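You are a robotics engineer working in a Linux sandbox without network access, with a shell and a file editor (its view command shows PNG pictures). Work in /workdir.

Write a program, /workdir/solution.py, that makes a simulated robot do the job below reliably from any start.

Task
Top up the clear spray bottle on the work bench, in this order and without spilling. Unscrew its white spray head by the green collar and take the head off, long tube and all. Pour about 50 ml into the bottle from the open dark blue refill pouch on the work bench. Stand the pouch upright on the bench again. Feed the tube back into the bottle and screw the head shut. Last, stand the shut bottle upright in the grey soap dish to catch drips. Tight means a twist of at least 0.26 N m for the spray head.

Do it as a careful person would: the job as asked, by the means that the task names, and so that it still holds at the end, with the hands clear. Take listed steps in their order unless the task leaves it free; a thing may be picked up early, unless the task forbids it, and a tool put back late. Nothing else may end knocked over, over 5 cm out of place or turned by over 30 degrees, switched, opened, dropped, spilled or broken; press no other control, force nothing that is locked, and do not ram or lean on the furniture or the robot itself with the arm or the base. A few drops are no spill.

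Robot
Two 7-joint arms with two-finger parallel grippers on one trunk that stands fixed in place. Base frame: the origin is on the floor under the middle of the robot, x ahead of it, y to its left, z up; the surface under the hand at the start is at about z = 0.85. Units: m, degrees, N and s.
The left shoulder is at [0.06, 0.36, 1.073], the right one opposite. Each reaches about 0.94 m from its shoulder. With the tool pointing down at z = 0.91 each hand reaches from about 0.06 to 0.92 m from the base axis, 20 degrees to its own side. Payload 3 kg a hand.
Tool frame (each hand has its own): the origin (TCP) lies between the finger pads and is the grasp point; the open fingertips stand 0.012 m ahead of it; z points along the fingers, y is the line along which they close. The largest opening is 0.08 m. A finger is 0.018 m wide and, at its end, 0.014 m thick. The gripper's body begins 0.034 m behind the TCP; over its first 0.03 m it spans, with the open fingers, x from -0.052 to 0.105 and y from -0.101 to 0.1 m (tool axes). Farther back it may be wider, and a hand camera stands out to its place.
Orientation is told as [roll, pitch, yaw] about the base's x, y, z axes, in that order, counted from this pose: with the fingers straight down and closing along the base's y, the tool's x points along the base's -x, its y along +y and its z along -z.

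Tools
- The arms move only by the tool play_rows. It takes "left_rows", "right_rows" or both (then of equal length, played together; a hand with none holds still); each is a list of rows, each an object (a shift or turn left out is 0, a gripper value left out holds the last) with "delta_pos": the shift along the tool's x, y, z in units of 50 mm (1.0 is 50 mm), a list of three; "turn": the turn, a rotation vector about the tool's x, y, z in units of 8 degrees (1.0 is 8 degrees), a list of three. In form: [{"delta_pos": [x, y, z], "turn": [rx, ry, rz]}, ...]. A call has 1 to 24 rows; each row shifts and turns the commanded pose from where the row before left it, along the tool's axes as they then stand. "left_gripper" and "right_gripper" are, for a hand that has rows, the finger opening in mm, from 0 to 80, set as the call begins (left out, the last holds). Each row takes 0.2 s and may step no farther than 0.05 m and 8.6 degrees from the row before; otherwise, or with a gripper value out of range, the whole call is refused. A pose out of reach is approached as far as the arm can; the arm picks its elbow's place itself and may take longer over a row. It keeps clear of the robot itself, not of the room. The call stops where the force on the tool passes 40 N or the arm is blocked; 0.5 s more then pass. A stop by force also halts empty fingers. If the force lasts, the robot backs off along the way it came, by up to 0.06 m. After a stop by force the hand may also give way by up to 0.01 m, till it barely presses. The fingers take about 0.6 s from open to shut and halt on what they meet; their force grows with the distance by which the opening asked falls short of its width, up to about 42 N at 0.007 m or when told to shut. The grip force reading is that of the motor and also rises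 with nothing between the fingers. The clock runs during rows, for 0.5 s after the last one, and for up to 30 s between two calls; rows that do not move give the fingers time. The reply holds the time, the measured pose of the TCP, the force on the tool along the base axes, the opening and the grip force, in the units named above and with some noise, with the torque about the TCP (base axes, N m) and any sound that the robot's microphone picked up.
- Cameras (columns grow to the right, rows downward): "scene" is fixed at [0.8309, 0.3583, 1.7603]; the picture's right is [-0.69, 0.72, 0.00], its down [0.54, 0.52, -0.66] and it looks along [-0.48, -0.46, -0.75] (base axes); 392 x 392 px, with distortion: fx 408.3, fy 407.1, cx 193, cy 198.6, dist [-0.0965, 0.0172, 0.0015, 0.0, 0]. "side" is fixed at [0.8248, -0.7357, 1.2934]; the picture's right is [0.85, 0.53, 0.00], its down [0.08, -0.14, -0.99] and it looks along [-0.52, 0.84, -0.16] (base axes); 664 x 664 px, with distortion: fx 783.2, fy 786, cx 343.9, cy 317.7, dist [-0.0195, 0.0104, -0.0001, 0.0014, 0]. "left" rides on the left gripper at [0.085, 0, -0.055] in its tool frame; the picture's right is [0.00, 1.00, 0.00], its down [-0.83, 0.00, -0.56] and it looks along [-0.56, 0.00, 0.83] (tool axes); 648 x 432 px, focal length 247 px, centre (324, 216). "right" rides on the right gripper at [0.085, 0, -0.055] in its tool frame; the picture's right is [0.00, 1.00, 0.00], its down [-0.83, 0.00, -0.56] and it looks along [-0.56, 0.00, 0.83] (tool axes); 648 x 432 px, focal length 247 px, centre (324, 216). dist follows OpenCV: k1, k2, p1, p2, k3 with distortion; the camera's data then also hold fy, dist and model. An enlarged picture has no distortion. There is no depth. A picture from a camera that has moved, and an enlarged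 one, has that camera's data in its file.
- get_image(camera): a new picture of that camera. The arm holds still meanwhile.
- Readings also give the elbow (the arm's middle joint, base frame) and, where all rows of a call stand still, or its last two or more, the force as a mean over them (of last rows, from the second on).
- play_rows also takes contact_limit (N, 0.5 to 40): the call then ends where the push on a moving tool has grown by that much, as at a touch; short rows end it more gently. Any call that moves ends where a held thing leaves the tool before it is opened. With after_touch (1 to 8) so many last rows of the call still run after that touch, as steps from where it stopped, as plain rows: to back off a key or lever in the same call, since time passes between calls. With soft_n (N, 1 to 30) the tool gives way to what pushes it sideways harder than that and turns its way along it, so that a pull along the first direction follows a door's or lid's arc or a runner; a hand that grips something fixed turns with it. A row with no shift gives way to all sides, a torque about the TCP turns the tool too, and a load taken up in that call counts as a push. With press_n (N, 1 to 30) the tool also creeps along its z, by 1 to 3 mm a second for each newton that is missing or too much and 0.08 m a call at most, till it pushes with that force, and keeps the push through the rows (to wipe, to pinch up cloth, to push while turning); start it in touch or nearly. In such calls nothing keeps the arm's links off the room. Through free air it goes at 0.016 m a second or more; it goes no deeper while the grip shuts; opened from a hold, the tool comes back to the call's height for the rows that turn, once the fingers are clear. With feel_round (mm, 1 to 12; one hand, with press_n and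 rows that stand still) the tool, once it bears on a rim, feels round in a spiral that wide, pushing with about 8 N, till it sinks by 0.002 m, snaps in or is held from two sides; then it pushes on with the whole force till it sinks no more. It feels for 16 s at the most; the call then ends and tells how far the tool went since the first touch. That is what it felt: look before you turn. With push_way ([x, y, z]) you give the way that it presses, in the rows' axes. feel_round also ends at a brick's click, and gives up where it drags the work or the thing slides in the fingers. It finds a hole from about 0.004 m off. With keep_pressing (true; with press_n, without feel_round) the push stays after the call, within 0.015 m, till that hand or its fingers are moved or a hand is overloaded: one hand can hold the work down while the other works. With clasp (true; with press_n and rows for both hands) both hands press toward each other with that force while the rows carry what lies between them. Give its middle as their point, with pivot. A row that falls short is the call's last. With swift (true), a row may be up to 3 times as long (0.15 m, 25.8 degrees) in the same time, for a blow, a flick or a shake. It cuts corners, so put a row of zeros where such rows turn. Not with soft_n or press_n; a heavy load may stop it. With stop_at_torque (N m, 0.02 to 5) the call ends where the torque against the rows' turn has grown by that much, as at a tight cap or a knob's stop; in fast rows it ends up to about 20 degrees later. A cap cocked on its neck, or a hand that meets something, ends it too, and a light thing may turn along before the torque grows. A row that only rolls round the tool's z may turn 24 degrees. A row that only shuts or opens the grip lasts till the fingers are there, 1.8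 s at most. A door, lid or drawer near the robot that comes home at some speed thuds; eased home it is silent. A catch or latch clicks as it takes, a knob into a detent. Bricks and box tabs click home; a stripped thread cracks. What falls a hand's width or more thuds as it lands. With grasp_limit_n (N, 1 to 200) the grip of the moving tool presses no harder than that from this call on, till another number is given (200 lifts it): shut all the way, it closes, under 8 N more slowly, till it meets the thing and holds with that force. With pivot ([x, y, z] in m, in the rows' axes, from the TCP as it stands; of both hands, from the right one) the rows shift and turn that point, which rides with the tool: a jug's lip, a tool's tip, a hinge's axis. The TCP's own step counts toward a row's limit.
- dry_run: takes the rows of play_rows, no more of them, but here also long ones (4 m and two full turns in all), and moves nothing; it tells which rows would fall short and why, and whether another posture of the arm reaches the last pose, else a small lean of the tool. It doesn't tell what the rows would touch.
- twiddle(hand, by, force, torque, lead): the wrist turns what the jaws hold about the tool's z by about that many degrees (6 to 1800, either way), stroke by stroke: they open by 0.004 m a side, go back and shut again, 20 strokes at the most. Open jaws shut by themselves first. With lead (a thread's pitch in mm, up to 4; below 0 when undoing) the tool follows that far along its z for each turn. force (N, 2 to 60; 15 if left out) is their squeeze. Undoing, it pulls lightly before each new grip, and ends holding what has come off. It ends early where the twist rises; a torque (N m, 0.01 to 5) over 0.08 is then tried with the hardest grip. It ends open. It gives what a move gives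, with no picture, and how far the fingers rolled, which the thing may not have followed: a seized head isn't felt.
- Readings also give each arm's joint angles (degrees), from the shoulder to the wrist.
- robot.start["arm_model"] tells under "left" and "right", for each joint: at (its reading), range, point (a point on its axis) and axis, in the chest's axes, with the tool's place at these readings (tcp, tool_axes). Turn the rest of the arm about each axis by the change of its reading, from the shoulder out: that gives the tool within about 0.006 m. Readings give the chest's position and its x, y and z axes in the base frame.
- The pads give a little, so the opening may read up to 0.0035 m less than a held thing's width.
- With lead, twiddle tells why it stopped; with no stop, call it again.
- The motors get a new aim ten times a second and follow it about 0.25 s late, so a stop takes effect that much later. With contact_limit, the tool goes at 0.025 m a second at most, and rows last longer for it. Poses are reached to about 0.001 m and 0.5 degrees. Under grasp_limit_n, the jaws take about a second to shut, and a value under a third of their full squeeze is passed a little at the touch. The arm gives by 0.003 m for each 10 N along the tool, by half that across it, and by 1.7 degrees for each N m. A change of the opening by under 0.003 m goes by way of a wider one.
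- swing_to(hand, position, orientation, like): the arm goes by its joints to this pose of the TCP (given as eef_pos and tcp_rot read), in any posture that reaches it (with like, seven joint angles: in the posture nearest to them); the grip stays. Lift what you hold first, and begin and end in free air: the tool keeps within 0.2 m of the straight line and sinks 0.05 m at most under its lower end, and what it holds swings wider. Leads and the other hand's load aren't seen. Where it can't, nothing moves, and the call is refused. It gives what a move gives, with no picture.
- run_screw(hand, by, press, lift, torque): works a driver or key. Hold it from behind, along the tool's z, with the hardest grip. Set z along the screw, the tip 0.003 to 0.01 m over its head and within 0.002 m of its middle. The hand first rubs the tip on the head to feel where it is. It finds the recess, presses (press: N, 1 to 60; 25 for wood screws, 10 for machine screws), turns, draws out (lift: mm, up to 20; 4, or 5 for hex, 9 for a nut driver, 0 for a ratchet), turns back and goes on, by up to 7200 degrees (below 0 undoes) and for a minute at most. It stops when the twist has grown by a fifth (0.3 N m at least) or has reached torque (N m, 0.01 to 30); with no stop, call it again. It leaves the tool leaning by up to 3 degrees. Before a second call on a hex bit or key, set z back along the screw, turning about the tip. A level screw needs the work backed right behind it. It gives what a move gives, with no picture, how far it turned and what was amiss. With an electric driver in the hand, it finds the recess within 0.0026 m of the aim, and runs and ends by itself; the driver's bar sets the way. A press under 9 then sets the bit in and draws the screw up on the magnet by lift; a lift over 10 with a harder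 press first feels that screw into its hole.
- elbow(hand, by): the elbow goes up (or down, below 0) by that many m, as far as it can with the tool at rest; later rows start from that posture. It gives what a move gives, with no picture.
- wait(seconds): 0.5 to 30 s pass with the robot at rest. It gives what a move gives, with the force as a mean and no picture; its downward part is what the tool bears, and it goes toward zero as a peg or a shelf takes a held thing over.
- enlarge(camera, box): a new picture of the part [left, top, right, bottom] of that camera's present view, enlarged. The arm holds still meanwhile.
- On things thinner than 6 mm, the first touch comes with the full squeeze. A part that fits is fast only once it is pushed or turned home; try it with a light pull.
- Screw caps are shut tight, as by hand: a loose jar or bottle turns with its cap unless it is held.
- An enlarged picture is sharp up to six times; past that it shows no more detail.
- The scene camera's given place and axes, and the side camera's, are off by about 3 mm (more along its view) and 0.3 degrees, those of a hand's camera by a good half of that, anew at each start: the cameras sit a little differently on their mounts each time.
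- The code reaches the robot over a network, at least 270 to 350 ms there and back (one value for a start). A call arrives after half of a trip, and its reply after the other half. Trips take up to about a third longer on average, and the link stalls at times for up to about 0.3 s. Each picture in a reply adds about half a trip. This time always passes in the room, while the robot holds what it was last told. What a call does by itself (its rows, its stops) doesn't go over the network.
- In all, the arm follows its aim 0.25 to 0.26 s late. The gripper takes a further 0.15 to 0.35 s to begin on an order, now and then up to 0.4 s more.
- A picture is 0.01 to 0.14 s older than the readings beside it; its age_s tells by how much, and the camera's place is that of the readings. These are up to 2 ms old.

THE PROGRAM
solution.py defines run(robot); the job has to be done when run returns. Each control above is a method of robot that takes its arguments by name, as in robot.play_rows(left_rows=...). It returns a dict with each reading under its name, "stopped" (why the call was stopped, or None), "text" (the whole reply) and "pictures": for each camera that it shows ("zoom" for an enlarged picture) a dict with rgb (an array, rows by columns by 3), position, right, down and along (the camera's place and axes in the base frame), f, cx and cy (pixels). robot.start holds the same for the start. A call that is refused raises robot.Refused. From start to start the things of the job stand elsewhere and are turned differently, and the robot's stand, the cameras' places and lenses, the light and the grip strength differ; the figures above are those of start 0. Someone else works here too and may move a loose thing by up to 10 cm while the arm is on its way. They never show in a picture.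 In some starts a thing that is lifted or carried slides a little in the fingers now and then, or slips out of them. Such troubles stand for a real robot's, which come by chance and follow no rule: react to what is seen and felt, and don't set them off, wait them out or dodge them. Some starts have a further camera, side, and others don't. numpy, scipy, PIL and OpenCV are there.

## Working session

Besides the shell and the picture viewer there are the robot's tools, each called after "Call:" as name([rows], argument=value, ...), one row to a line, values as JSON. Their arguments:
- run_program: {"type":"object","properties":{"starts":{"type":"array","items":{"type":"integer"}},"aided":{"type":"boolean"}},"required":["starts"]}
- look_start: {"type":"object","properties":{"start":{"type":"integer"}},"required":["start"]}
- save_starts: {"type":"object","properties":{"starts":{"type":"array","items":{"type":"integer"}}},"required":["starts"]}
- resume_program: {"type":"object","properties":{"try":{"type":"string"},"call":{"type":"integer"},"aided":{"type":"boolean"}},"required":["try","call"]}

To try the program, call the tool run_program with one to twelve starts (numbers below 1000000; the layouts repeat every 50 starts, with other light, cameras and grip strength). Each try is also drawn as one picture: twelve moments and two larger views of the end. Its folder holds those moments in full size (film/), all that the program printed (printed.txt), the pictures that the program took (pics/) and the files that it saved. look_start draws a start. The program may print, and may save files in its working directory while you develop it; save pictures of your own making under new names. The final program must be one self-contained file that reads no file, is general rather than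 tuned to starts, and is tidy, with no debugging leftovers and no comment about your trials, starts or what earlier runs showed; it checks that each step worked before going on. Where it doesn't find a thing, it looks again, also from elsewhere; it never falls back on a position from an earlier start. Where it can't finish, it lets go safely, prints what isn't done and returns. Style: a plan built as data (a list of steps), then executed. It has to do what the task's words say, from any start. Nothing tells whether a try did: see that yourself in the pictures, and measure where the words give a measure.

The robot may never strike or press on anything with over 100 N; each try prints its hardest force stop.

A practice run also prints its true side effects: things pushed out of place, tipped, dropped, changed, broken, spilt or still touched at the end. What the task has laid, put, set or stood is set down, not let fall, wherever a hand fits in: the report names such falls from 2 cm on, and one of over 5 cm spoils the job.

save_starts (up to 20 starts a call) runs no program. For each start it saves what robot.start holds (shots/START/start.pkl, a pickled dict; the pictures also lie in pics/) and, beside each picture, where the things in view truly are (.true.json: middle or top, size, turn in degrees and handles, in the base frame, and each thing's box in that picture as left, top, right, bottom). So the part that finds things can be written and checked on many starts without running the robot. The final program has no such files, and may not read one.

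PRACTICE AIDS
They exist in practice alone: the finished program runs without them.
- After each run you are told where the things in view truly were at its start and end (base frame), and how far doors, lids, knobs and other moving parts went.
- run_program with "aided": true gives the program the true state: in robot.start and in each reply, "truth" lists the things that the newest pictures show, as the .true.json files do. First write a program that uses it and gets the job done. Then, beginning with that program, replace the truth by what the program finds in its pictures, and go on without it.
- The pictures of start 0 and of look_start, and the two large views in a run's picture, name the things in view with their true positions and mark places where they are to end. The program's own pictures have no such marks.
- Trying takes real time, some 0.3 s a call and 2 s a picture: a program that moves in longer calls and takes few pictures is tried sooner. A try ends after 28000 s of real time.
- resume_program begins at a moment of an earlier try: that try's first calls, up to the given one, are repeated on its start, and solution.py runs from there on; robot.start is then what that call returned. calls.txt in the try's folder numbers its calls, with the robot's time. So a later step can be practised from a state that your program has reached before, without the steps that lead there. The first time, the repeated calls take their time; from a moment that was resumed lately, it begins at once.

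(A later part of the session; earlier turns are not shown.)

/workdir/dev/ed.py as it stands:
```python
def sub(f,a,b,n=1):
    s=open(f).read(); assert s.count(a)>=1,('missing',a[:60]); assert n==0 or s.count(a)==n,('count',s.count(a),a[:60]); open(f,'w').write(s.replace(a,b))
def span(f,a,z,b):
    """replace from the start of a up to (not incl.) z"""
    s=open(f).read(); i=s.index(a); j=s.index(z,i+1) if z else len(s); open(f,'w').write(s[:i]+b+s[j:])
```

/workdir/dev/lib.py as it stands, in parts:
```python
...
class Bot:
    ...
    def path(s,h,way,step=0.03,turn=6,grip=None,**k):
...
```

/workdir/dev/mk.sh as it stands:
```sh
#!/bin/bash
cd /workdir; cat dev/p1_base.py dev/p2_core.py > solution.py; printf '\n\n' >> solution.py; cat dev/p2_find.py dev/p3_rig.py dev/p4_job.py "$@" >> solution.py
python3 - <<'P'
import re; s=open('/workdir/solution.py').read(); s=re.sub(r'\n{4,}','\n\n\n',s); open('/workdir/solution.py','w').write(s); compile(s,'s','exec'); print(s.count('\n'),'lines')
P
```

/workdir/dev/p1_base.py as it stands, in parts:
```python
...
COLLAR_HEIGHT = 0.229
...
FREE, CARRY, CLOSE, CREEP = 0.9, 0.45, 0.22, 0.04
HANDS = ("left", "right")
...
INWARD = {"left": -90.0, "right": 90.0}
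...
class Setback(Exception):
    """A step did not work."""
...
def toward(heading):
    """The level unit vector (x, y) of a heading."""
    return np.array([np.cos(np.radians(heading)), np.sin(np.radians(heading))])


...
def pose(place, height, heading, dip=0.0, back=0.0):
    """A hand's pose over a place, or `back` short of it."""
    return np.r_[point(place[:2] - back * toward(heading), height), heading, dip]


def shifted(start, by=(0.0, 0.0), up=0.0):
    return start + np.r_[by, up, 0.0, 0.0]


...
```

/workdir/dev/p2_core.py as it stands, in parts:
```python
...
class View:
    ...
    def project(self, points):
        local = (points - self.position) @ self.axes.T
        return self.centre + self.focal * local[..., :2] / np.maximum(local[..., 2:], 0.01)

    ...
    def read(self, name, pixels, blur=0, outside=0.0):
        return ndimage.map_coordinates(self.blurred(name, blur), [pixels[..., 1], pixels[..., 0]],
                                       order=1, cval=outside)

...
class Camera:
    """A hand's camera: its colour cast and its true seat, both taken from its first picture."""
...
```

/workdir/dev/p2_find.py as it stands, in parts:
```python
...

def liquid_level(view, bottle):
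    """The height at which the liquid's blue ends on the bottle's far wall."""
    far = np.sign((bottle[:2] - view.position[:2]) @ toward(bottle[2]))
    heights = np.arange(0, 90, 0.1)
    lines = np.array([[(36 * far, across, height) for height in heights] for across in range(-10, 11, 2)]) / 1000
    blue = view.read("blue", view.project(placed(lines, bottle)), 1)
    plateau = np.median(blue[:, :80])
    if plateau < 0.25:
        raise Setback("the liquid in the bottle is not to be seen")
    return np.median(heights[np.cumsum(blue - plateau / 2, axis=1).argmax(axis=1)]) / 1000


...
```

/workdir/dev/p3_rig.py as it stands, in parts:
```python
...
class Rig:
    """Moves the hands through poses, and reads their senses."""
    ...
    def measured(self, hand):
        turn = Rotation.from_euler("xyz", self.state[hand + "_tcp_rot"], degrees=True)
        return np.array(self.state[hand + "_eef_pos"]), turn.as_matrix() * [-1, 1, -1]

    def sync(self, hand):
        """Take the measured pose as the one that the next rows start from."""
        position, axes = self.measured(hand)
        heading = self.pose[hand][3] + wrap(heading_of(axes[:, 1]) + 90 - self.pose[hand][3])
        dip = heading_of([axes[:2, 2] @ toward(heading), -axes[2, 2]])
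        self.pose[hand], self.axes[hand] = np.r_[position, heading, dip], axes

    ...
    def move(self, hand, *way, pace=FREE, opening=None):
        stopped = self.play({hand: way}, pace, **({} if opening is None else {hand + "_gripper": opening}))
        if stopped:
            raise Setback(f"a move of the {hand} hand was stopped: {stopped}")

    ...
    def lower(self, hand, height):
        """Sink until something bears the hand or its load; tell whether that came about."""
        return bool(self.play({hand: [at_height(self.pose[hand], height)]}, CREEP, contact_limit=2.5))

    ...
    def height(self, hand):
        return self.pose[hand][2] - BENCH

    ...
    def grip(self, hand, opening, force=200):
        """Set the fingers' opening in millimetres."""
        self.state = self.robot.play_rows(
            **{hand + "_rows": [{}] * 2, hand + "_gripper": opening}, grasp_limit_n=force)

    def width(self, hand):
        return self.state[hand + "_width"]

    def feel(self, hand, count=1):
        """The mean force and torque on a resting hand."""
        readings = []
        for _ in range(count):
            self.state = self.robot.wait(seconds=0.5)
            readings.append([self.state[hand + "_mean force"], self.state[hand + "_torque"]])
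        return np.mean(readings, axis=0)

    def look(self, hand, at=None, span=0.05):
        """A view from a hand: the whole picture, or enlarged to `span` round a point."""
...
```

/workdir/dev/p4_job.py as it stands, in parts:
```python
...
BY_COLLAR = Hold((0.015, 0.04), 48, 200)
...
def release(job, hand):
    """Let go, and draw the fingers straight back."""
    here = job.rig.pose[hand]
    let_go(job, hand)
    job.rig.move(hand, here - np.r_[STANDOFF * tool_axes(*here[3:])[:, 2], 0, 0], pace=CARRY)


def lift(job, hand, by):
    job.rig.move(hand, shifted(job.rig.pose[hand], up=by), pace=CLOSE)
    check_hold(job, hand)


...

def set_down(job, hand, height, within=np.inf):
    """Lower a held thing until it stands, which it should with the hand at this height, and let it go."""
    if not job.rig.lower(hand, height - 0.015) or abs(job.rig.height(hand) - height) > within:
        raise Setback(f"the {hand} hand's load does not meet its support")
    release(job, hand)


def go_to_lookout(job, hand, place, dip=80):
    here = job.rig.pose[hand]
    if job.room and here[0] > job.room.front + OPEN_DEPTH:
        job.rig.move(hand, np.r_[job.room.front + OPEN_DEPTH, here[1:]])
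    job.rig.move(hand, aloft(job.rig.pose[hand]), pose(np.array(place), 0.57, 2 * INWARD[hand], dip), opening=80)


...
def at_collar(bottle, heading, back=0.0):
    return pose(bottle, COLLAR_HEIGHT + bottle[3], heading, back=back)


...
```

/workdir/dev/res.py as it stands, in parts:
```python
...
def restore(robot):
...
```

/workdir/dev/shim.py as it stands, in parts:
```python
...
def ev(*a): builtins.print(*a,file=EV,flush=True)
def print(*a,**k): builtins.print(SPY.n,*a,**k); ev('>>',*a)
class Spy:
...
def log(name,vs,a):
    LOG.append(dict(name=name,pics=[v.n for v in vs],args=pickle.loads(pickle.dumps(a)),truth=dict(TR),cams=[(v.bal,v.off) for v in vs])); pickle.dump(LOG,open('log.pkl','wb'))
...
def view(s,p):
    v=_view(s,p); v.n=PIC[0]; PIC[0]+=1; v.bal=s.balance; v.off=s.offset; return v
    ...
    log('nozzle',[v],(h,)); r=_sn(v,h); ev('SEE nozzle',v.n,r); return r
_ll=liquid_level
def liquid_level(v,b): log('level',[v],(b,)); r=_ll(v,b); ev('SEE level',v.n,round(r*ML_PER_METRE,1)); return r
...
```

View /workdir/tmp/a.png

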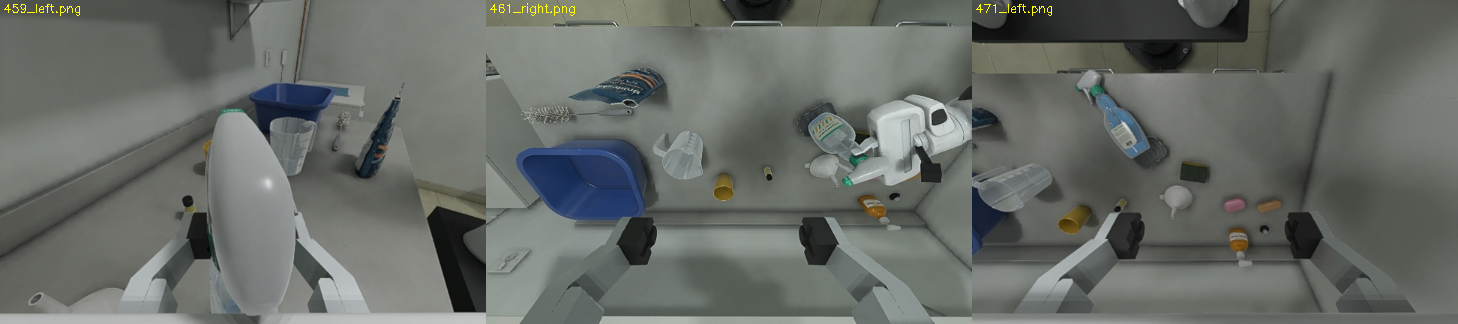

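```bash
cd /workdir; cat > tmp/x.py <<'P'

def tb():
    o=TR['spray bottle']; return np.r_[np.array(o['centre'])*1000,o['yaw'],o.get('tilt') or 0]
def run(robot):
    job=restore(robot); rig=job.rig; h='left'; R={}; rng=np.random.default_rng(1); spot=job.bottle[:2].copy()
    for k in range(80):
        v='ABCD'[k%4]
        b=np.r_[tb()[:2]/1000+rng.normal(0,0.0008,2),TR['spray head']['yaw'],0]; hd=b[2]+rng.uniform(-20,20)
        if tb()[4]>10: print('fell',k); break
        rig.move(h,at_collar(b,hd),pace=CARRY,opening=48)
        rig.grip(h,0,20 if v=='D' else 200)
        rig.move(h,shifted(rig.pose[h],up=0.005),pose(spot,COLLAR_HEIGHT+0.005,hd-90-b[2]),pace=CARRY)
        rig.lower(h,COLLAR_HEIGHT-0.006); a=tb(); w=rig.width(h); T=rig.state[h+'_torque']
        if v=='B': rig.grip(h,0,5)
        if v=='C': rig.grip(h,36)
        rig.grip(h,48); d=tb()-a
        R.setdefault(v,[]).append(int(round(norm(d[:2])))); ev('RES',v,d,round(hd-b[2]),w,T)
        if norm(d[:2])>3: rig.move(h,shifted(rig.pose[h],up=-0.004),pace=CLOSE)
    for v in R: print(v,R[v])
P
python3 dev/res.py 043/1921 61 tmp/x.py
```

```text
1509 lines
unscrew
```

Call:
resume_program(try="043_start1921", call=61, aided=true)

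```text
start 1921: the program ran to its end; ended at 986 s after 456 calls; force stops 0; side effects: none; picture: runs/044_start1921/film.png
truly, at the start (base frame, m): spray bottle middle [0.411, 0.05, 0.969], turned -90.0 degrees; open refill pouch middle [0.349, -0.122, 0.975], turned -66.0 degrees; bench top top [0.635, -0.07, 0.85], turned -90.0 degrees; soap dish middle [0.529, 0.142, 0.862], turned 128.0 degrees; spray head middle [0.411, 0.049, 0.999], turned -90.0 degrees; spray nozzle middle [0.411, 0.002, 1.12], turned to 90.0 degrees (shut 0.0, open 90.0); trigger middle [0.411, 0.016, 1.088], turned to -0.0 degrees (shut 0.0, open 19.0); clay mask jar middle [0.92, -0.24, 1.367], turned -80.0 degrees; lid middle [0.92, -0.24, 1.39], turned -80.0 degrees; mouthwash bottle middle [0.92, -0.11, 1.448], turned -89.0 degrees; lid middle [0.92, -0.11, 1.543], turned -89.0 degrees; shower gel bottle middle [0.92, 0.01, 1.43], turned -98.0 degrees
truly, at the end (base frame, m): spray bottle middle [0.442, 0.054, 0.969], turned -92.0 degrees; open refill pouch middle [0.401, -0.422, 0.975], turned 80.0 degrees; bench top top [0.635, -0.07, 0.85], turned -90.0 degrees; soap dish middle [0.529, 0.142, 0.862], turned 128.0 degrees; spray head middle [0.442, 0.054, 0.999], turned -92.0 degrees; trigger middle [0.441, 0.021, 1.088], turned to -0.0 degrees (shut 0.0, open 19.0); spray nozzle middle [0.441, 0.006, 1.12], turned to 90.0 degrees (shut 0.0, open 90.0); vial cap middle [0.751, 0.0, 0.904], turned -90.0 degrees; scouring sponge middle [0.61, 0.3, 0.865]; oil vial middle [0.751, 0.0, 0.879], turned -90.0 degrees; middle bench drawer middle [0.471, -0.07, 0.712], slid to 0.0 (shut 0.0, open 0.34); funnel middle [0.731, 0.22, 0.912], turned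 -90.0 degrees; measuring jug middle [0.621, -0.32, 0.922], turned -120.0 degrees; bottle brush middle [0.506, -0.65, 0.882], turned -88.0 degrees
truly, parts that move: spray nozzle turns from 0 (shut) to 90 (open) degrees: 90 at the start, 90 to 90 on the way, 90 at the end; trigger turns from 0 (shut) to 19 (open) degrees: -0 at the start, -0 to -0 on the way, -0 at the end; middle bench drawer slides from 0 (shut) to 340 (open) mm: 0 at the start, 0 to 0 on the way, 0 at the end; right bench drawer slides from 0 (shut) to 340 (open) mm: 0 at the start, 0 to 0 on the way, 0 at the end
517 A [6, 1, 3, 2, 1, 1, 1, 1, 1, 1, 0, 0, 1, 1, 0, 2, 3, 0, 6, 7]
517 B [0, 0, 1, 1, 0, 1, 2, 0, 1, 5, 0, 1, 0, 1, 1, 1, 2, 0, 1, 0]
517 C [0, 4, 1, 2, 1, 4, 0, 1, 1, 1, 8, 0, 1, 1, 10, 0, 0, 1, 1, 1]
517 D [8, 0, 7, 6, 0, 6, 0, 1, 4, 1, 1, 1, 0, 0, 1, 0, 1, 0, 0, 2]
```

```bash
cd /workdir; grep RES runs/044_start1921/events.txt | sed -E 's/ +/ /g' | sort -k2,2 -s | cut -c5- | paste - - | column -t -s$'\t' | cut -c1-150
```

```text
bash: column: command not found
```

```bash
cd /workdir; grep RES runs/044_start1921/events.txt | sed -E 's/ +/ /g; s/\.([] ])/\1/g; s/0\.0/.0/g' | sort -k2,2 -s | cut -c5- | paste - - | cut -c1-150
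```

```text
A [-6 2 0 -1 1] -14 .0326 [-.02, .0, -.02]	A [-1 -1 0 -1 -1] -8 .0323 [.05, -.02, .05]
A [ 0 3 0 0 -1] 2 .0319 [-.04, -.03, -.01]	A [ 0 2 0 0 -1] -2 .032 [-.01, .03, .0]
A [1 0 0 0 0] 7 .032 [.02, .03, -.02]	A [0 1 0 0 0] 6 .032 [-.05, -.03, -.01]
A [1 0 0 0 0] 4 .032 [-.01, .05, .01]	A [-1 0 0 0 0] 13 .0324 [-.02, .01, -.01]
A [ 1 0 0 0 -1] -5 .0323 [.02, .0, .01]	A [-1 1 0 -2 0] -10 .0323 [.03, .0, .01]
A [0 0 0 0 0] 9 .0323 [.02, .0, .01]	A [0 0 0 0 0] 12 .0325 [-.04, -.02, -.02]
A [-1 1 0 0 0] -8 .0323 [.0, -.02, -.01]	A [-1 1 0 0 -1] -4 .032 [.0, .0, -.01]
A [0 0 0 0 0] 6 .032 [-.02, -.04, .02]	A [-2 0 0 0 1] -19 .0321 [.0, .01, .01]
A [-3 0 1 0 2] -1 .0319 [.01, -.03, .03]	A [0 0 0 0 0] -10 .0323 [.01, .02, -.02]
A [-6 0 0 5 0] 18 .0321 [-.02, -.01, .03]	A [ 6 3 0 -2 0] 18 .0321 [-.01, .06, .01]
B [0 0 0 0 0] -3 .0321 [-.02, .04, .0]	B [0 0 0 1 0] -4 .0324 [.01, .0, .0]
B [1 0 0 0 0] 19 .0322 [.0, .02, .0]	B [0 1 0 0 0] 14 .0322 [-.04, .01, .02]
B [0 0 0 0 0] 12 .0324 [-.03, -.01, .01]	B [1 0 0 2 0] -9 .0321 [.02, -.03, .01]
B [ 0 -2 0 0 -1] 17 .0324 [.02, .0, .0]	B [0 0 0 0 0] -7 .0322 [.03, .03, .02]
B [ 1 0 0 0 -1] -3 .0322 [.0, .04, .02]	B [5 1 0 0 0] 11 .0325 [.0, -.01, -.01]
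B [0 0 0 1 0] -5 .0322 [.0, -.01, -.02]	B [1 1 0 1 0] 17 .0319 [-.01, .0, .03]
B [0 0 0 0 0] -14 .0322 [-.02, .03, -.02]	B [1 0 0 1 0] 8 .0324 [-.03, .01, -.02]
B [1 0 0 0 0] 0 .032 [.04, -.02, .0]	B [ 1 1 0 0 -1] 14 .0322 [-.04, -.03, .01]
B [ 2 0 0 0 -1] 2 .0321 [.02, .04, .0]	B [0 0 0 0 0] 2 .0321 [.02, .06, .01]
B [1 0 0 0 0] -14 .0324 [-.03, .0, .0]	B [0 0 0 0 0] 7 .0321 [.01, .04, -.02]
C [0 0 0 0 0] 2 .032 [.03, .03, .01]	C [-3 -3 0 -5 0] 10 .0322 [-.03, -.06, .03]
C [0 1 0 0 0] 5 .0318 [-.04, .01, .03]	C [-2 -1 0 -1 0] 14 .0324 [-.01, -.02, -.04]
C [ 0 -1 0 0 0] 14 .0324 [.03, .0, -.01]	C [-3 -2 0 0 0] 12 .0325 [-.02, -.01, .0]
C [0 0 0 0 0] 6 .0325 [.0, .01, -.02]	C [1 1 0 0 0] -4 .0319 [-.03, -.01, .02]
C [-1 0 0 0 0] 12 .0322 [.0, .0, .02]	C [-1 0 0 0 0] -5 .0321 [.02, -.04, -.03]
C [ 8 0 0 -3 1] -9 .0323 [-.01, .02, .03]	C [ 0 0 0 -1 0] -17 .0326 [.01, .02, .03]
C [1 1 0 0 0] -8 .0325 [-.04, .03, .02]	C [ 0 -1 0 0 0] -4 .0321 [.03, .04, .01]
C [ 9 4 0 -3 0] 19 .0326 [.01, -.02, .01]	C [0 0 0 0 0] 5 .0325 [-.02, -.02, .0]
C [0 0 0 0 0] 4 .0322 [.02, .0, -.01]	C [-1 1 0 0 0] 4 .0321 [-.01, -.01, -.01]
C [-1 0 0 0 0] -15 .0324 [-.02, .04, -.03]	C [ 1 0 0 0 -1] -19 .0321 [-.01, .02, -.02]
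D [-8 1 0 2 1] 2 .0328 [-.01, -.03, -.01]	D [0 0 0 0 0] 19 .0324 [-.01, -.03, .01]
D [-7 -2 0 1 0] 17 .0329 [-.02, -.04, -.01]	D [-6 1 0 5 0] 10 .0328 [.0, -.01, -.03]
D [0 0 0 0 0] -1 .0325 [.02, -.04, -.02]	D [-6 -1 0 0 1] -1 .0324 [-.02, .05, .0]
D [0 0 0 0 0] -12 .033 [-.02, -.04, -.01]	D [-1 0 0 0 0] -3 .0325 [.02, -.01, .0]
D [-4 1 0 -3 0] -12 .0325 [-.03, -.02, .01]	D [ 1 0 0 0 -1] -2 .0327 [-.06, .03, .0]
D [ 1 0 0 0 -1] 3 .0325 [-.03, -.04, -.03]	D [ 1 -1 0 0 0] -15 .0327 [.02, -.03, .01]
D [0 0 0 0 0] -4 .0327 [-.02, -.03, .02]	D [0 0 0 0 0] 20 .0328 [-.01, .03, .01]
D [1 0 0 0 0] -2 .0326 [-.02, -.01, .0]	D [0 0 0 0 0] -19 .0325 [.04, .0, .0]
D [-1 0 0 0 0] 4 .0328 [.01, -.01, .0]	D [0 0 0 0 0] 7 .0329 [.03, .0, .04]
D [0 0 0 0 0] -12 .0329 [-.03, .04, .02]	D [-2 -1 0 -2 0] -16 .0326 [.0, .03, .01]
```

```bash
cd /workdir; sed -n 1,62p dev/p2_find.py; cat > tmp/y0.py <<'P'

def tb():
    o=TR['spray bottle']; return np.r_[np.array(o['centre'])*1000,o['yaw'],o.get('tilt') or 0]
def begin(robot):
    global SPY
    SPY=Spy(robot); rig=Rig.__new__(Rig); rig.robot=SPY; rig.state=robot.start; rig.pose={hand: np.r_[0, 0, 0, 2 * INWARD[hand], 90] for hand in HANDS}; rig.axes={}
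    for h in HANDS: rig.sync(h)
    return rig
def rel(rig,here,tag,feel=True):
    f=rig.feel('left')[0] if feel else np.zeros(3); b=tb(); A=np.array([toward(here[3]),toward(here[3]-90)])
    print(tag,'hand',np.round(np.r_[A@(rig.measured('left')[0]-here[:3])[:2],rig.measured('left')[0][2]-here[2]]*1000).astype(int).tolist(),'bottle',np.round(np.r_[A@(b[:2]-here[:2]*1000),b[2:]]).astype(int).tolist(),'F',np.round(np.r_[A@f[:2],f[2]],1).tolist())
def off(here,back=0,up=0,side=0): return shifted(here,(-back*toward(here[3])+side*toward(here[3]-90))/1000,up/1000)
P
cat > tmp/y.py <<'P'
def run(robot):
    rig=begin(robot); here=rig.pose['left']; rel(rig,here,'start')
    for o in ((0,3),(0,-5),(0,6),(0,0),(4,0),(8,0),(16,0),(40,0)):
        rig.move('left',off(here,*o),pace=CLOSE); rel(rig,here,o)
P
dev/mk.sh dev/shim.py tmp/y0.py tmp/y.py
```

```text
# ---------------------------------------------------------------- finding things

def millimetres(*points):
    return np.vstack(points) / 1000


def oval(long, wide, height, middle=0, squareness=2):
    """Points round a level oval with these half axes."""
    angles = np.radians(np.arange(0, 360, 12))
    circle = np.column_stack([np.cos(angles), np.sin(angles)])
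    outline = circle / norm(circle, squareness, axis=1, keepdims=True) * [long, wide]
    return np.column_stack([outline + [middle, 0], np.full(len(angles), height)])


def placed(points, thing):
    """A thing's own points in the base frame. A thing is (x, y, heading, lift off the bench)."""
    cos, sin = toward(thing[2])
    return points @ np.array([[cos, sin, 0], [-sin, cos, 0], [0, 0, 1]]) + point(thing, thing[3])


class Model(NamedTuple):
    """How a thing looks. Probes, parts and marks are lists of (feature, points, weight)."""
    name: str
    probes: list    # spots that show a feature (or lack it), for the rough search
    parts: list     # convex shapes whose outlines stand out, for the fit
    freedom: tuple  # how far the fit steps in x, y, heading and lift for each metre of slack
    slacks: tuple
    least: float    # the lowest score that counts as seen
    marks: list = []  # like the probes, but fine enough for the fit

    def match(self, view, thing, slack):
        outlines = [weight * view.contrast(feature, placed(points, thing), slack)
                    for feature, points, weight in self.parts]
        marks = [weight * view.sample(feature, placed(points, thing), 0.6 * slack)
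                 for feature, points, weight in self.marks]
        return sum(outlines + marks)


COLLAR = Model(
    "collar",
    probes=[("green", millimetres(oval(12, 12, 224)[::6]), 1)],
    parts=[("green", millimetres(oval(16.3, 16.3, 217), oval(16.5, 16.5, 239.5)), 1)],
    freedom=(1, 1, 0, 0), slacks=(0.005, 0.002, 0.0007), least=0.22)

HELD_COLLAR = COLLAR._replace(freedom=(1, 1, 0, 1), slacks=(0.002, 0.0007), least=0.28)

HEAD = COLLAR._replace(
    name="spray head",
    probes=COLLAR.probes + [("green", millimetres([50, 0, 272]), 0.7)],
    parts=COLLAR.parts + [("green", millimetres(oval(6, 8, 262, 49, 3), oval(6, 8, 279, 49, 3)), 0.5),
                          ("light", millimetres(oval(24, 13, 262, -9, 3), oval(24, 12, 277, -9, 3),
                                                oval(4, 8, 264, 38, 3), oval(4, 8, 279, 38, 3)), 0.25)],
    freedom=(1, 1, 1000, 0))

LOOSE_HEAD = HEAD._replace(freedom=(1, 1, 1000, 1))

POUCH_RIM = millimetres(oval(14.4, 7.8, 234.5, 47.6), np.linspace([31, 0, 236], [19, 0, 248], 8))
POUCH = Model(
    "pouch",
    probes=[("blue", millimetres([[u, 0, h] for u in (-45, 0, 45) for h in (135, 205)]), 1),
            ("blue", millimetres([[u, 0, 190] for u in (-85, 85)], [[u, 0, 280] for u in (-30, 30)]), -0.6),
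            ("line", POUCH_RIM[::5], 1)],
1494 lines
```

Call:
resume_program(try="031_start50", call=38, aided=true)

```text
start 50: the program ran to its end; ended at 105 s after 17 calls; force stops 0; side effects: spray bench/cap is still touched; picture: runs/045_start50/film.png
truly, at the start (base frame, m): spray bottle middle [0.462, 0.1, 0.969], turned -90.0 degrees; open refill pouch middle [0.446, -0.179, 0.975], turned 166.0 degrees; bench top top [0.585, -0.02, 0.85], turned -90.0 degrees; soap dish middle [0.612, 0.061, 0.862], turned 53.0 degrees; spray head middle [0.462, 0.099, 0.999], turned -90.0 degrees; spray nozzle middle [0.462, 0.052, 1.12], turned to 90.0 degrees (shut 0.0, open 90.0); trigger middle [0.462, 0.066, 1.088], turned to -0.0 degrees (shut 0.0, open 19.0)
truly, at the end (base frame, m): spray bottle middle [0.45, 0.11, 0.971], turned -88.0 degrees; open refill pouch middle [0.399, -0.423, 0.975], turned 80.0 degrees; bench top top [0.585, -0.02, 0.85], turned -90.0 degrees; soap dish middle [0.612, 0.061, 0.862], turned 53.0 degrees; trigger middle [0.452, 0.067, 1.087], turned to -0.0 degrees (shut 0.0, open 19.0); spray head middle [0.45, 0.107, 1.001], turned -88.0 degrees; spray nozzle middle [0.453, 0.05, 1.117], turned to 90.0 degrees (shut 0.0, open 90.0); scouring sponge middle [0.56, 0.35, 0.865]; middle bench drawer middle [0.421, -0.02, 0.712], slid to 0.0 (shut 0.0, open 0.34); vial cap middle [0.802, 0.05, 0.904], turned -90.0 degrees; oil vial middle [0.802, 0.05, 0.879], turned -90.0 degrees; funnel middle [0.782, 0.27, 0.912], turned -90.0 degrees; bottle brush middle [0.557, -0.6, 0.882], turned -88.0 degrees; measuring jug middle [0.672, -0.27, 0.922], turned -120.0 degrees
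truly, parts that move: spray nozzle turns from 0 (shut) to 90 (open) degrees: 90 at the start, 90 to 90 on the way, 90 at the end; trigger turns from 0 (shut) to 19 (open) degrees: -0 at the start, -0 to -0 on the way, -0 at the end; middle bench drawer slides from 0 (shut) to 340 (open) mm: 0 at the start, 0 to 0 on the way, 0 at the end; right bench drawer slides from 0 (shut) to 340 (open) mm: 0 at the start, 0 to 0 on the way, 0 at the end
1 start hand [0, 0, 0] bottle [1, 9, 969, -89, 0] F [0.0, 0.0, 0.1]
3 (0, 3) hand [-1, -1, 3] bottle [-2, 7, 970, -89, 1] F [0.1, -0.2, -0.6]
5 (0, -5) hand [0, 0, -5] bottle [-3, 8, 969, -89, 0] F [0.1, 0.1, 0.0]
7 (0, 6) hand [-1, 0, 5] bottle [-14, 8, 971, -89, 5] F [-0.4, -0.2, -0.1]
9 (0, 0) hand [0, 1, 0] bottle [-17, 10, 971, -89, 4] F [0.1, -0.1, -0.8]
11 (4, 0) hand [-4, 0, -1] bottle [-23, 10, 971, -89, 4] F [-0.2, 0.2, 0.1]
13 (8, 0) hand [-8, 1, 0] bottle [-30, 10, 971, -89, 5] F [-0.0, -0.1, -0.7]
15 (16, 0) hand [-17, 0, 0] bottle [-38, 10, 971, -88, 5] F [-0.2, 0.3, -0.3]
17 (40, 0) hand [-40, -1, 0] bottle [-60, 10, 971, -88, 5] F [0.1, 0.1, -0.5]
```

Call:
resume_program(try="042_start1804", call=37, aided=true)

```text
start 1804: the program ran to its end; ended at 108 s after 17 calls; force stops 0; side effects: none; picture: runs/046_start1804/film.png
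truly, at the start (base frame, m): spray bottle middle [0.43, 0.063, 0.969], turned -90.0 degrees; open refill pouch middle [0.283, -0.067, 0.975], turned 148.0 degrees; bench top top [0.585, -0.02, 0.85], turned -90.0 degrees; soap dish middle [0.621, -0.029, 0.862], turned -99.0 degrees; spray head middle [0.43, 0.062, 0.999], turned -90.0 degrees; spray nozzle middle [0.43, 0.015, 1.12], turned to 90.0 degrees (shut 0.0, open 90.0); trigger middle [0.43, 0.029, 1.088], turned to -0.0 degrees (shut 0.0, open 19.0); clay mask jar middle [0.87, -0.19, 1.367], turned -80.0 degrees; lid middle [0.87, -0.19, 1.39], turned -80.0 degrees; mouthwash bottle middle [0.87, -0.06, 1.448], turned -89.0 degrees; junior shampoo bottle middle [0.87, 0.17, 1.439], turned -80.0 degrees; soda crystals tub middle [0.87, 0.33, 1.405], turned -89.0 degrees; shower gel bottle middle [0.87, 0.06, 1.43], turned -98.0 degrees
truly, at the end (base frame, m): spray bottle middle [0.465, 0.059, 0.969], turned -96.0 degrees; open refill pouch middle [0.399, -0.418, 0.975], turned 80.0 degrees; bench top top [0.585, -0.02, 0.85], turned -90.0 degrees; soap dish middle [0.621, -0.029, 0.862], turned -99.0 degrees; spray head middle [0.465, 0.059, 0.999], turned -96.0 degrees; trigger middle [0.461, 0.026, 1.088], turned to -0.0 degrees (shut 0.0, open 19.0); spray nozzle middle [0.459, 0.011, 1.12], turned to 90.0 degrees (shut 0.0, open 90.0); scouring sponge middle [0.56, 0.35, 0.865]; vial cap middle [0.77, 0.013, 0.904], turned -90.0 degrees; oil vial middle [0.77, 0.013, 0.879], turned -90.0 degrees; funnel middle [0.75, 0.233, 0.912], turned -90.0 degrees; measuring jug middle [0.64, -0.308, 0.922], turned -120.0 degrees; bottle brush middle [0.525, -0.637, 0.882], turned -88.0 degrees
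truly, parts that move: spray nozzle turns from 0 (shut) to 90 (open) degrees: 90 at the start, 90 to 90 on the way, 90 at the end; trigger turns from 0 (shut) to 19 (open) degrees: -0 at the start, -0 to -0 on the way, -0 at the end
1 start hand [0, 0, 0] bottle [-3, -7, 969, -95, 0] F [-0.1, -0.0, -0.0]
3 (0, 3) hand [-1, -1, 2] bottle [-5, -11, 969, -99, 2] F [-0.0, 0.2, 0.3]
5 (0, -5) hand [-1, 1, -5] bottle [-4, -10, 970, -99, 2] F [-0.1, 0.2, 0.1]
7 (0, 6) hand [-1, 1, 6] bottle [-8, -9, 970, -98, 2] F [0.1, -0.5, -0.4]
9 (0, 0) hand [-1, 0, 0] bottle [-12, -10, 969, -98, 1] F [0.0, 0.1, -0.2]
11 (4, 0) hand [-4, -1, 0] bottle [-13, -11, 970, -98, 1] F [0.0, -0.0, 0.1]
13 (8, 0) hand [-8, 0, -1] bottle [-12, -10, 969, -98, 1] F [0.2, -0.3, 0.3]
15 (16, 0) hand [-16, -1, -2] bottle [-12, -10, 969, -98, 1] F [0.1, -0.2, -0.2]
17 (40, 0) hand [-41, -1, 0] bottle [-12, -13, 969, -96, 0] F [0.1, -0.1, -0.1]
```

```bash
cd /workdir; cat > tmp/y.py <<'P'
def run(robot):
    rig=begin(robot); here=rig.pose['left']; rel(rig,here,'start %.4f'%rig.width('left'),0)
    for k in range(3):
        rig.grip('left',0,3); rel(rig,here,'ease %.4f'%rig.width('left'),0)
        rig.grip('left',48); rel(rig,here,'open',0)
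    for o in ((0,0,3),(0,0,-3),(40,0)):
        rig.move('left',off(here,*o),pace=CLOSE); rel(rig,here,o,0)
P
dev/mk.sh dev/shim.py tmp/y0.py tmp/y.py
```

```text
1497 lines
```

Call:
resume_program(try="031_start50", call=37, aided=true)

```text
start 50: the program ran to its end; ended at 96 s after 9 calls; force stops 0; side effects: none; picture: runs/047_start50/film.png
truly, at the start (base frame, m): spray bottle middle [0.462, 0.1, 0.969], turned -90.0 degrees; open refill pouch middle [0.446, -0.179, 0.975], turned 166.0 degrees; bench top top [0.585, -0.02, 0.85], turned -90.0 degrees; soap dish middle [0.612, 0.061, 0.862], turned 53.0 degrees; spray head middle [0.462, 0.099, 0.999], turned -90.0 degrees; spray nozzle middle [0.462, 0.052, 1.12], turned to 90.0 degrees (shut 0.0, open 90.0); trigger middle [0.462, 0.066, 1.088], turned to -0.0 degrees (shut 0.0, open 19.0)
truly, at the end (base frame, m): spray bottle middle [0.441, 0.051, 0.969], turned -90.0 degrees; open refill pouch middle [0.399, -0.423, 0.975], turned 80.0 degrees; bench top top [0.585, -0.02, 0.85], turned -90.0 degrees; soap dish middle [0.612, 0.061, 0.862], turned 53.0 degrees; spray head middle [0.441, 0.05, 0.999], turned -90.0 degrees; trigger middle [0.442, 0.017, 1.088], turned to -0.0 degrees (shut 0.0, open 19.0); spray nozzle middle [0.442, 0.003, 1.12], turned to 90.0 degrees (shut 0.0, open 90.0); scouring sponge middle [0.56, 0.35, 0.865]; middle bench drawer middle [0.421, -0.02, 0.712], slid to 0.0 (shut 0.0, open 0.34); vial cap middle [0.802, 0.05, 0.904], turned -90.0 degrees; oil vial middle [0.802, 0.05, 0.879], turned -90.0 degrees; funnel middle [0.782, 0.27, 0.912], turned -90.0 degrees; bottle brush middle [0.557, -0.6, 0.882], turned -88.0 degrees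; measuring jug middle [0.672, -0.27, 0.922], turned -120.0 degrees
truly, parts that move: spray nozzle turns from 0 (shut) to 90 (open) degrees: 90 at the start, 90 to 90 on the way, 90 at the end; trigger turns from 0 (shut) to 19 (open) degrees: -0 at the start, -0 to -0 on the way, -0 at the end; middle bench drawer slides from 0 (shut) to 340 (open) mm: 0 at the start, 0 to 0 on the way, 0 at the end; right bench drawer slides from 0 (shut) to 340 (open) mm: 0 at the start, 0 to 0 on the way, 0 at the end
0 start 0.0327 hand [0, 0, 0] bottle [2, 2, 969, -90, 1] F [0.0, 0.0, 0.0]
1 ease 0.0332 hand [-1, 0, 0] bottle [0, 1, 969, -90, 1] F [0.0, 0.0, 0.0]
2 open hand [-1, 0, 0] bottle [1, 2, 969, -90, 0] F [0.0, 0.0, 0.0]
3 ease 0.0331 hand [-1, 0, 0] bottle [0, 1, 969, -90, 1] F [0.0, 0.0, 0.0]
4 open hand [-1, 0, 0] bottle [1, 2, 969, -90, 0] F [0.0, 0.0, 0.0]
5 ease 0.0331 hand [-1, 0, 0] bottle [0, 1, 969, -90, 0] F [0.0, 0.0, 0.0]
6 open hand [-1, 0, 0] bottle [1, 8, 969, -89, 0] F [0.0, 0.0, 0.0]
7 (0, 0, 3) hand [0, 2, 0] bottle [0, 8, 969, -89, 0] F [0.0, 0.0, 0.0]
8 (0, 0, -3) hand [-2, -3, -2] bottle [0, 6, 969, -89, 1] F [0.0, 0.0, 0.0]
9 (40, 0) hand [-40, -1, 0] bottle [0, 9, 969, -90, 0] F [0.0, 0.0, 0.0]
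```

Call:
resume_program(try="042_start1804", call=36, aided=true)

```text
start 1804: the program ran to its end; ended at 100 s after 9 calls; force stops 0; side effects: none; picture: runs/048_start1804/film.png
truly, at the start (base frame, m): spray bottle middle [0.43, 0.063, 0.969], turned -90.0 degrees; open refill pouch middle [0.283, -0.067, 0.975], turned 148.0 degrees; bench top top [0.585, -0.02, 0.85], turned -90.0 degrees; soap dish middle [0.621, -0.029, 0.862], turned -99.0 degrees; spray head middle [0.43, 0.062, 0.999], turned -90.0 degrees; spray nozzle middle [0.43, 0.015, 1.12], turned to 90.0 degrees (shut 0.0, open 90.0); trigger middle [0.43, 0.029, 1.088], turned to -0.0 degrees (shut 0.0, open 19.0); clay mask jar middle [0.87, -0.19, 1.367], turned -80.0 degrees; lid middle [0.87, -0.19, 1.39], turned -80.0 degrees; mouthwash bottle middle [0.87, -0.06, 1.448], turned -89.0 degrees; junior shampoo bottle middle [0.87, 0.17, 1.439], turned -80.0 degrees; soda crystals tub middle [0.87, 0.33, 1.405], turned -89.0 degrees; shower gel bottle middle [0.87, 0.06, 1.43], turned -98.0 degrees
truly, at the end (base frame, m): spray bottle middle [0.458, 0.051, 0.969], turned -98.0 degrees; open refill pouch middle [0.399, -0.418, 0.975], turned 80.0 degrees; bench top top [0.585, -0.02, 0.85], turned -90.0 degrees; soap dish middle [0.621, -0.029, 0.862], turned -99.0 degrees; spray head middle [0.457, 0.051, 0.999], turned -98.0 degrees; trigger middle [0.453, 0.018, 1.088], turned to -0.0 degrees (shut 0.0, open 19.0); spray nozzle middle [0.451, 0.004, 1.12], turned to 90.0 degrees (shut 0.0, open 90.0); scouring sponge middle [0.56, 0.35, 0.865]; vial cap middle [0.77, 0.013, 0.904], turned -90.0 degrees; oil vial middle [0.77, 0.013, 0.879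], turned -90.0 degrees; funnel middle [0.75, 0.233, 0.912], turned -90.0 degrees; measuring jug middle [0.64, -0.308, 0.922], turned -120.0 degrees; bottle brush middle [0.525, -0.637, 0.882], turned -88.0 degrees
truly, parts that move: spray nozzle turns from 0 (shut) to 90 (open) degrees: 90 at the start, 90 to 90 on the way, 90 at the end; trigger turns from 0 (shut) to 19 (open) degrees: -0 at the start, -0 to -0 on the way, -0 at the end
0 start 0.0323 hand [0, 0, 0] bottle [0, 0, 969, -89, 0] F [0.0, 0.0, 0.0]
1 ease 0.0332 hand [1, 1, 0] bottle [1, 1, 969, -89, 0] F [0.0, 0.0, 0.0]
2 open hand [1, 0, 0] bottle [-2, -7, 969, -98, 0] F [0.0, 0.0, 0.0]
3 ease 0.0330 hand [1, 0, 0] bottle [-3, -3, 969, -98, 2] F [0.0, 0.0, 0.0]
4 open hand [1, 0, 0] bottle [-2, -7, 969, -98, 0] F [0.0, 0.0, 0.0]
5 ease 0.0332 hand [1, 0, 0] bottle [-3, -3, 969, -98, 2] F [0.0, 0.0, 0.0]
6 open hand [1, 0, 0] bottle [-2, -7, 969, -98, 0] F [0.0, 0.0, 0.0]
7 (0, 0, 3) hand [1, 3, -1] bottle [-2, -5, 969, -98, 1] F [0.0, 0.0, 0.0]
8 (0, 0, -3) hand [1, -3, -1] bottle [-2, -7, 969, -98, 0] F [0.0, 0.0, 0.0]
9 (40, 0) hand [-40, -1, 0] bottle [-2, -7, 969, -98, 0] F [0.0, 0.0, 0.0]
```

```bash
cd /workdir; sed -n 1,84p dev/p2_core.py
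```

```text
# ---------------------------------------------------------------- pictures

def ramp(value, low, high):
    return np.clip((value - low) / (high - low), 0, 1)


class View:
    """One picture with its camera, and maps of what its pixels look like."""

    def __init__(self, picture, balance, offset):
        self.axes = np.array([picture["right"], picture["down"], picture["along"]])
        self.position = picture["position"] + offset @ self.axes
        self.focal = picture["f"]
        self.centre = np.array([picture["cx"], picture["cy"]]) - 0.5
        self.rgb = cv2.GaussianBlur(np.float32(picture["rgb"] * balance), (0, 0), 0.6)
        self.maps = {}

    def feature(self, name):
        hue, saturation, value = cv2.split(cv2.cvtColor(self.rgb + 0.03, cv2.COLOR_RGB2HSV))
        if name == "light":
            return np.log(self.rgb[..., 0] + 0.1)
        if name == "dark":
            return ramp(value, 0.75, 0.35)
        if name == "green":
            return ramp(abs(hue - 160), 28, 16) * ramp(saturation, 0.15, 0.6)
        if name == "blue":
            return ramp(abs(hue - 204), 20, 12) * ramp(saturation, 0.1, 0.35)
        if name == "line":
            light = self.blurred("light", 0)
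            width = 2 * round(self.focal / 100) + 3
            return ramp(cv2.morphologyEx(light, cv2.MORPH_TOPHAT, np.ones((width, width))), 0.05, 0.6)
        if name == "bare":
            levels = cv2.GaussianBlur(np.log(self.rgb + 0.1), (0, 0), 0.8)
            edges = np.hypot(*np.gradient(levels, axis=(0, 1))).max(axis=2) > 0.03
            busy = cv2.morphologyEx(np.uint8(edges | (saturation > 0.3)), cv2.MORPH_CLOSE, np.ones((11, 11)))
            patches = ndimage.label(busy == 0)[0]
            return np.float32((busy == 0) & (np.bincount(patches.ravel())[patches] > 5000))
        # Clear plastic and the grey dish are a shade bluer than the bench and the walls.
        tint = cv2.GaussianBlur(self.rgb[..., 2] - self.rgb[..., 0], (0, 0), 0.8)
        if name == "clear":
            return ramp(tint - np.median(tint), -0.03, 0.17)
        ground = cv2.medianBlur(np.uint8(255 * ramp(tint, -0.2, 0.2)), 121) / 255 * 0.4 - 0.2
        return np.float32(ramp((tint - ground) / value, 0.015, 0.075) * ramp(saturation, 0.3, 0.2))

    def blurred(self, name, blur):
        if (name, blur) not in self.maps:
            self.maps[name, blur] = (cv2.GaussianBlur(self.blurred(name, 0), (0, 0), blur)
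                                     if blur else self.feature(name))
        return self.maps[name, blur]

    def project(self, points):
        local = (points - self.position) @ self.axes.T
        return self.centre + self.focal * local[..., :2] / np.maximum(local[..., 2:], 0.01)

    def pixels(self, length, at):
        """Roughly how many pixels a length covers at a point, and at least one."""
        count = length * self.focal / max((at - self.position) @ self.axes[2], 0.05)
        return 2 ** (round(2 * np.log2(np.clip(count, 1, 45))) / 2)

    def read(self, name, pixels, blur=0, outside=0.0):
        return ndimage.map_coordinates(self.blurred(name, blur), [pixels[..., 1], pixels[..., 0]],
                                       order=1, cval=outside)

    def sample(self, name, points, slack):
        """The mean of a feature over a set of points, or over each of many sets."""
        blur = self.pixels(slack, points.reshape(-1, 3).mean(axis=0))
        return self.read(name, self.project(points), blur).mean(axis=-1)

    def contrast(self, name, shape, slack):
        """How much more of a feature lies inside a convex shape's outline than outside, all round."""
        reach = self.pixels(slack, shape[0])
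        corners = cv2.convexHull(np.float32(self.project(shape)))[:, 0]
        sides = np.roll(corners, -1, axis=0) - corners
        lengths = norm(sides, axis=1) + 1e-6
        ends = np.cumsum(lengths)
        along = (np.arange(120) + 0.5) / 120 * ends[-1]
        side = np.searchsorted(ends, along)
        ahead = (sides / lengths[:, None])[side]
        spots = corners[side] + ahead * (along - (ends - lengths)[side])[:, None]
        out = reach * ahead[:, ::-1] * [1, -1]
        inner, outer = self.read(name, np.stack([spots - out, spots + out]), 0.6 * reach, np.nan)
        return np.nan_to_num(inner - outer).mean()
```

```bash
cd /workdir; python3 - <<'P'
import sys; sys.path.insert(0,'dev')
from ed import *
f='dev/p2_find.py'
sub(f,'''def liquid_level(''','''def head_shift(before, after, tool, axes):
    """How far the spray head between a resting hand's fingers has moved sideways from one view to the next."""
    top = np.array([[[51, across, along] for across in np.arange(-19, 19.1, 0.5)] for along in (-3, 0, 3)])

    def profile(view, aside):
        return view.read("light", view.project(tool + (top + [0, aside, 0]) / 1000 @ axes.T), 1)

    return min(np.arange(-14, 14.1, 0.5), key=lambda aside: norm(profile(after, aside) - profile(before, 0))) / 1000


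def liquid_level(''')
f='dev/p4_job.py'
span(f,'def set_down(','def go_to_lookout','''def drags_bottle(job, hand):
    """Open the fingers from a standing bottle's collar, and see whether a pad takes it along."""
    rig = job.rig
    before = rig.look(hand)
    rig.grip(hand, BY_COLLAR.opening)
    return abs(head_shift(before, rig.look(hand), *rig.measured(hand))) > 0.005


def set_down(job, hand, height, within=np.inf):
    """Lower a held thing until it stands, which it should with the hand at this height, and let it go."""
    is_bottle = job.holds[hand] is BY_COLLAR and not job.head_off
    for spare in range(6)[::-1]:
        if not job.rig.lower(hand, height - 0.015) or abs(job.rig.height(hand) - height) > within:
            raise Setback(f"the {hand} hand's load does not meet its support")
        if not (spare and is_bottle and drags_bottle(job, hand)):
            break
        job.rig.grip(hand, 0, BY_COLLAR.force)
        lift(job, hand, 0.005)
    release(job, hand)


''')
sub('dev/shim.py','_ll=liquid_level','''_hs=head_shift
def head_shift(b,a,*k):
    log('shift',[b,a],k); r=_hs(b,a,*k); ev('SEE shift',b.n,r*1000); return r
_ll=liquid_level''')
P
cat > tmp/y.py <<'P'
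def run(robot):
    rig=begin(robot); h='left'; here=rig.pose[h]; rig.camera={}
    c=rig.camera[h]=Camera.__new__(Camera); p=SPY.get_image(camera=h)['pictures'][h]; PIC[0]+=1; c.balance=1/np.median(p['rgb'].reshape(-1,3),axis=0); c.offset=np.zeros(3); out=[]
    for k in range(8):
        a=tb(); n0=np.array(TR['spray head']['centre']); before=rig.look(h); rig.grip(h,48); s=head_shift(before,rig.look(h),*rig.measured(h)); d=tb()-a
        out.append(f"{s*1000}/{d[:2]@toward(here[3]-90):.0f},y{d[3]:.0f}")
        rig.grip(h,0); rig.move(h,shifted(here,up=0.005),pace=CLOSE); rig.lower(h,COLLAR_HEIGHT-0.015)
    print(*out)
P
dev/mk.sh dev/shim.py tmp/y0.py tmp/y.py
```

```text
1525 lines
```

Call:
resume_program(try="031_start50", call=37, aided=true)

```text
start 50: the program ran to its end; ended at 142 s after 49 calls; force stops 0; side effects: spray bench/cap is still touched; picture: runs/049_start50/film.png
truly, at the start (base frame, m): spray bottle middle [0.462, 0.1, 0.969], turned -90.0 degrees; open refill pouch middle [0.446, -0.179, 0.975], turned 166.0 degrees; bench top top [0.585, -0.02, 0.85], turned -90.0 degrees; soap dish middle [0.612, 0.061, 0.862], turned 53.0 degrees; spray head middle [0.462, 0.099, 0.999], turned -90.0 degrees; spray nozzle middle [0.462, 0.052, 1.12], turned to 90.0 degrees (shut 0.0, open 90.0); trigger middle [0.462, 0.066, 1.088], turned to -0.0 degrees (shut 0.0, open 19.0)
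truly, at the end (base frame, m): spray bottle middle [0.454, 0.065, 0.972], turned -87.0 degrees; open refill pouch middle [0.399, -0.423, 0.975], turned 80.0 degrees; bench top top [0.585, -0.02, 0.85], turned -90.0 degrees; soap dish middle [0.612, 0.061, 0.862], turned 53.0 degrees; spray head middle [0.454, 0.062, 1.001], turned -87.0 degrees; trigger middle [0.453, 0.02, 1.087], turned to -0.0 degrees (shut 0.0, open 19.0); spray nozzle middle [0.453, 0.002, 1.117], turned to 90.0 degrees (shut 0.0, open 90.0); middle bench drawer middle [0.421, -0.02, 0.712], slid to 0.0 (shut 0.0, open 0.34); scouring sponge middle [0.56, 0.35, 0.865]; vial cap middle [0.802, 0.05, 0.904], turned -90.0 degrees; oil vial middle [0.802, 0.05, 0.879], turned -90.0 degrees; measuring jug middle [0.672, -0.27, 0.922], turned -120.0 degrees; bottle brush middle [0.557, -0.6, 0.882], turned -88.0 degrees
truly, parts that move: spray nozzle turns from 0 (shut) to 90 (open) degrees: 90 at the start, 90 to 90 on the way, 90 at the end; trigger turns from 0 (shut) to 19 (open) degrees: -0 at the start, -0 to -0 on the way, -0 at the end; middle bench drawer slides from 0 (shut) to 340 (open) mm: 0 at the start, 0 to 0 on the way, 0 at the end
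49 5.5/7,y1 6.5/3,y0 7.0/4,y0 6.5/3,y0 4.0/2,y-2 0.0/0,y0 0.0/0,y0 0.0/0,y0
```

Call:
resume_program(try="042_start1804", call=36, aided=true)

```text
start 1804: the program ran to its end; ended at 144 s after 49 calls; force stops 0; side effects: spray bench/cap is still touched; picture: runs/050_start1804/film.png
truly, at the start (base frame, m): spray bottle middle [0.43, 0.063, 0.969], turned -90.0 degrees; open refill pouch middle [0.283, -0.067, 0.975], turned 148.0 degrees; bench top top [0.585, -0.02, 0.85], turned -90.0 degrees; soap dish middle [0.621, -0.029, 0.862], turned -99.0 degrees; spray head middle [0.43, 0.062, 0.999], turned -90.0 degrees; spray nozzle middle [0.43, 0.015, 1.12], turned to 90.0 degrees (shut 0.0, open 90.0); trigger middle [0.43, 0.029, 1.088], turned to -0.0 degrees (shut 0.0, open 19.0); clay mask jar middle [0.87, -0.19, 1.367], turned -80.0 degrees; lid middle [0.87, -0.19, 1.39], turned -80.0 degrees; mouthwash bottle middle [0.87, -0.06, 1.448], turned -89.0 degrees; junior shampoo bottle middle [0.87, 0.17, 1.439], turned -80.0 degrees; soda crystals tub middle [0.87, 0.33, 1.405], turned -89.0 degrees; shower gel bottle middle [0.87, 0.06, 1.43], turned -98.0 degrees
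truly, at the end (base frame, m): spray bottle middle [0.454, 0.057, 0.969], turned -120.0 degrees; open refill pouch middle [0.399, -0.418, 0.975], turned 80.0 degrees; bench top top [0.585, -0.02, 0.85], turned -90.0 degrees; soap dish middle [0.621, -0.029, 0.862], turned -99.0 degrees; trigger middle [0.435, 0.029, 1.088], turned to -0.0 degrees (shut 0.0, open 19.0); spray head middle [0.453, 0.057, 1.0], turned -120.0 degrees; spray nozzle middle [0.427, 0.016, 1.12], turned to 90.0 degrees (shut 0.0, open 90.0); vial cap middle [0.77, 0.013, 0.904], turned -90.0 degrees; oil vial middle [0.77, 0.013, 0.879], turned -90.0 degrees; scouring sponge middle [0.56, 0.35, 0.865]; funnel middle [0.75, 0.233, 0.912], turned -90.0 degrees; measuring jug middle [0.64, -0.308, 0.922], turned -120.0 degrees; bottle brush middle [0.525, -0.637, 0.882], turned -88.0 degrees
truly, parts that move: spray nozzle turns from 0 (shut) to 90 (open) degrees: 90 at the start, 90 to 90 on the way, 90 at the end; trigger turns from 0 (shut) to 19 (open) degrees: -0 at the start, -0 to -0 on the way, -0 at the end
49 -6.5/-7,y-5 -7.0/-7,y1 -6.0/4,y-4 -4.5/-3,y0 -2.5/-1,y0 6.0/8,y-1 2.0/-3,y-2 -4.5/-7,y-20
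```

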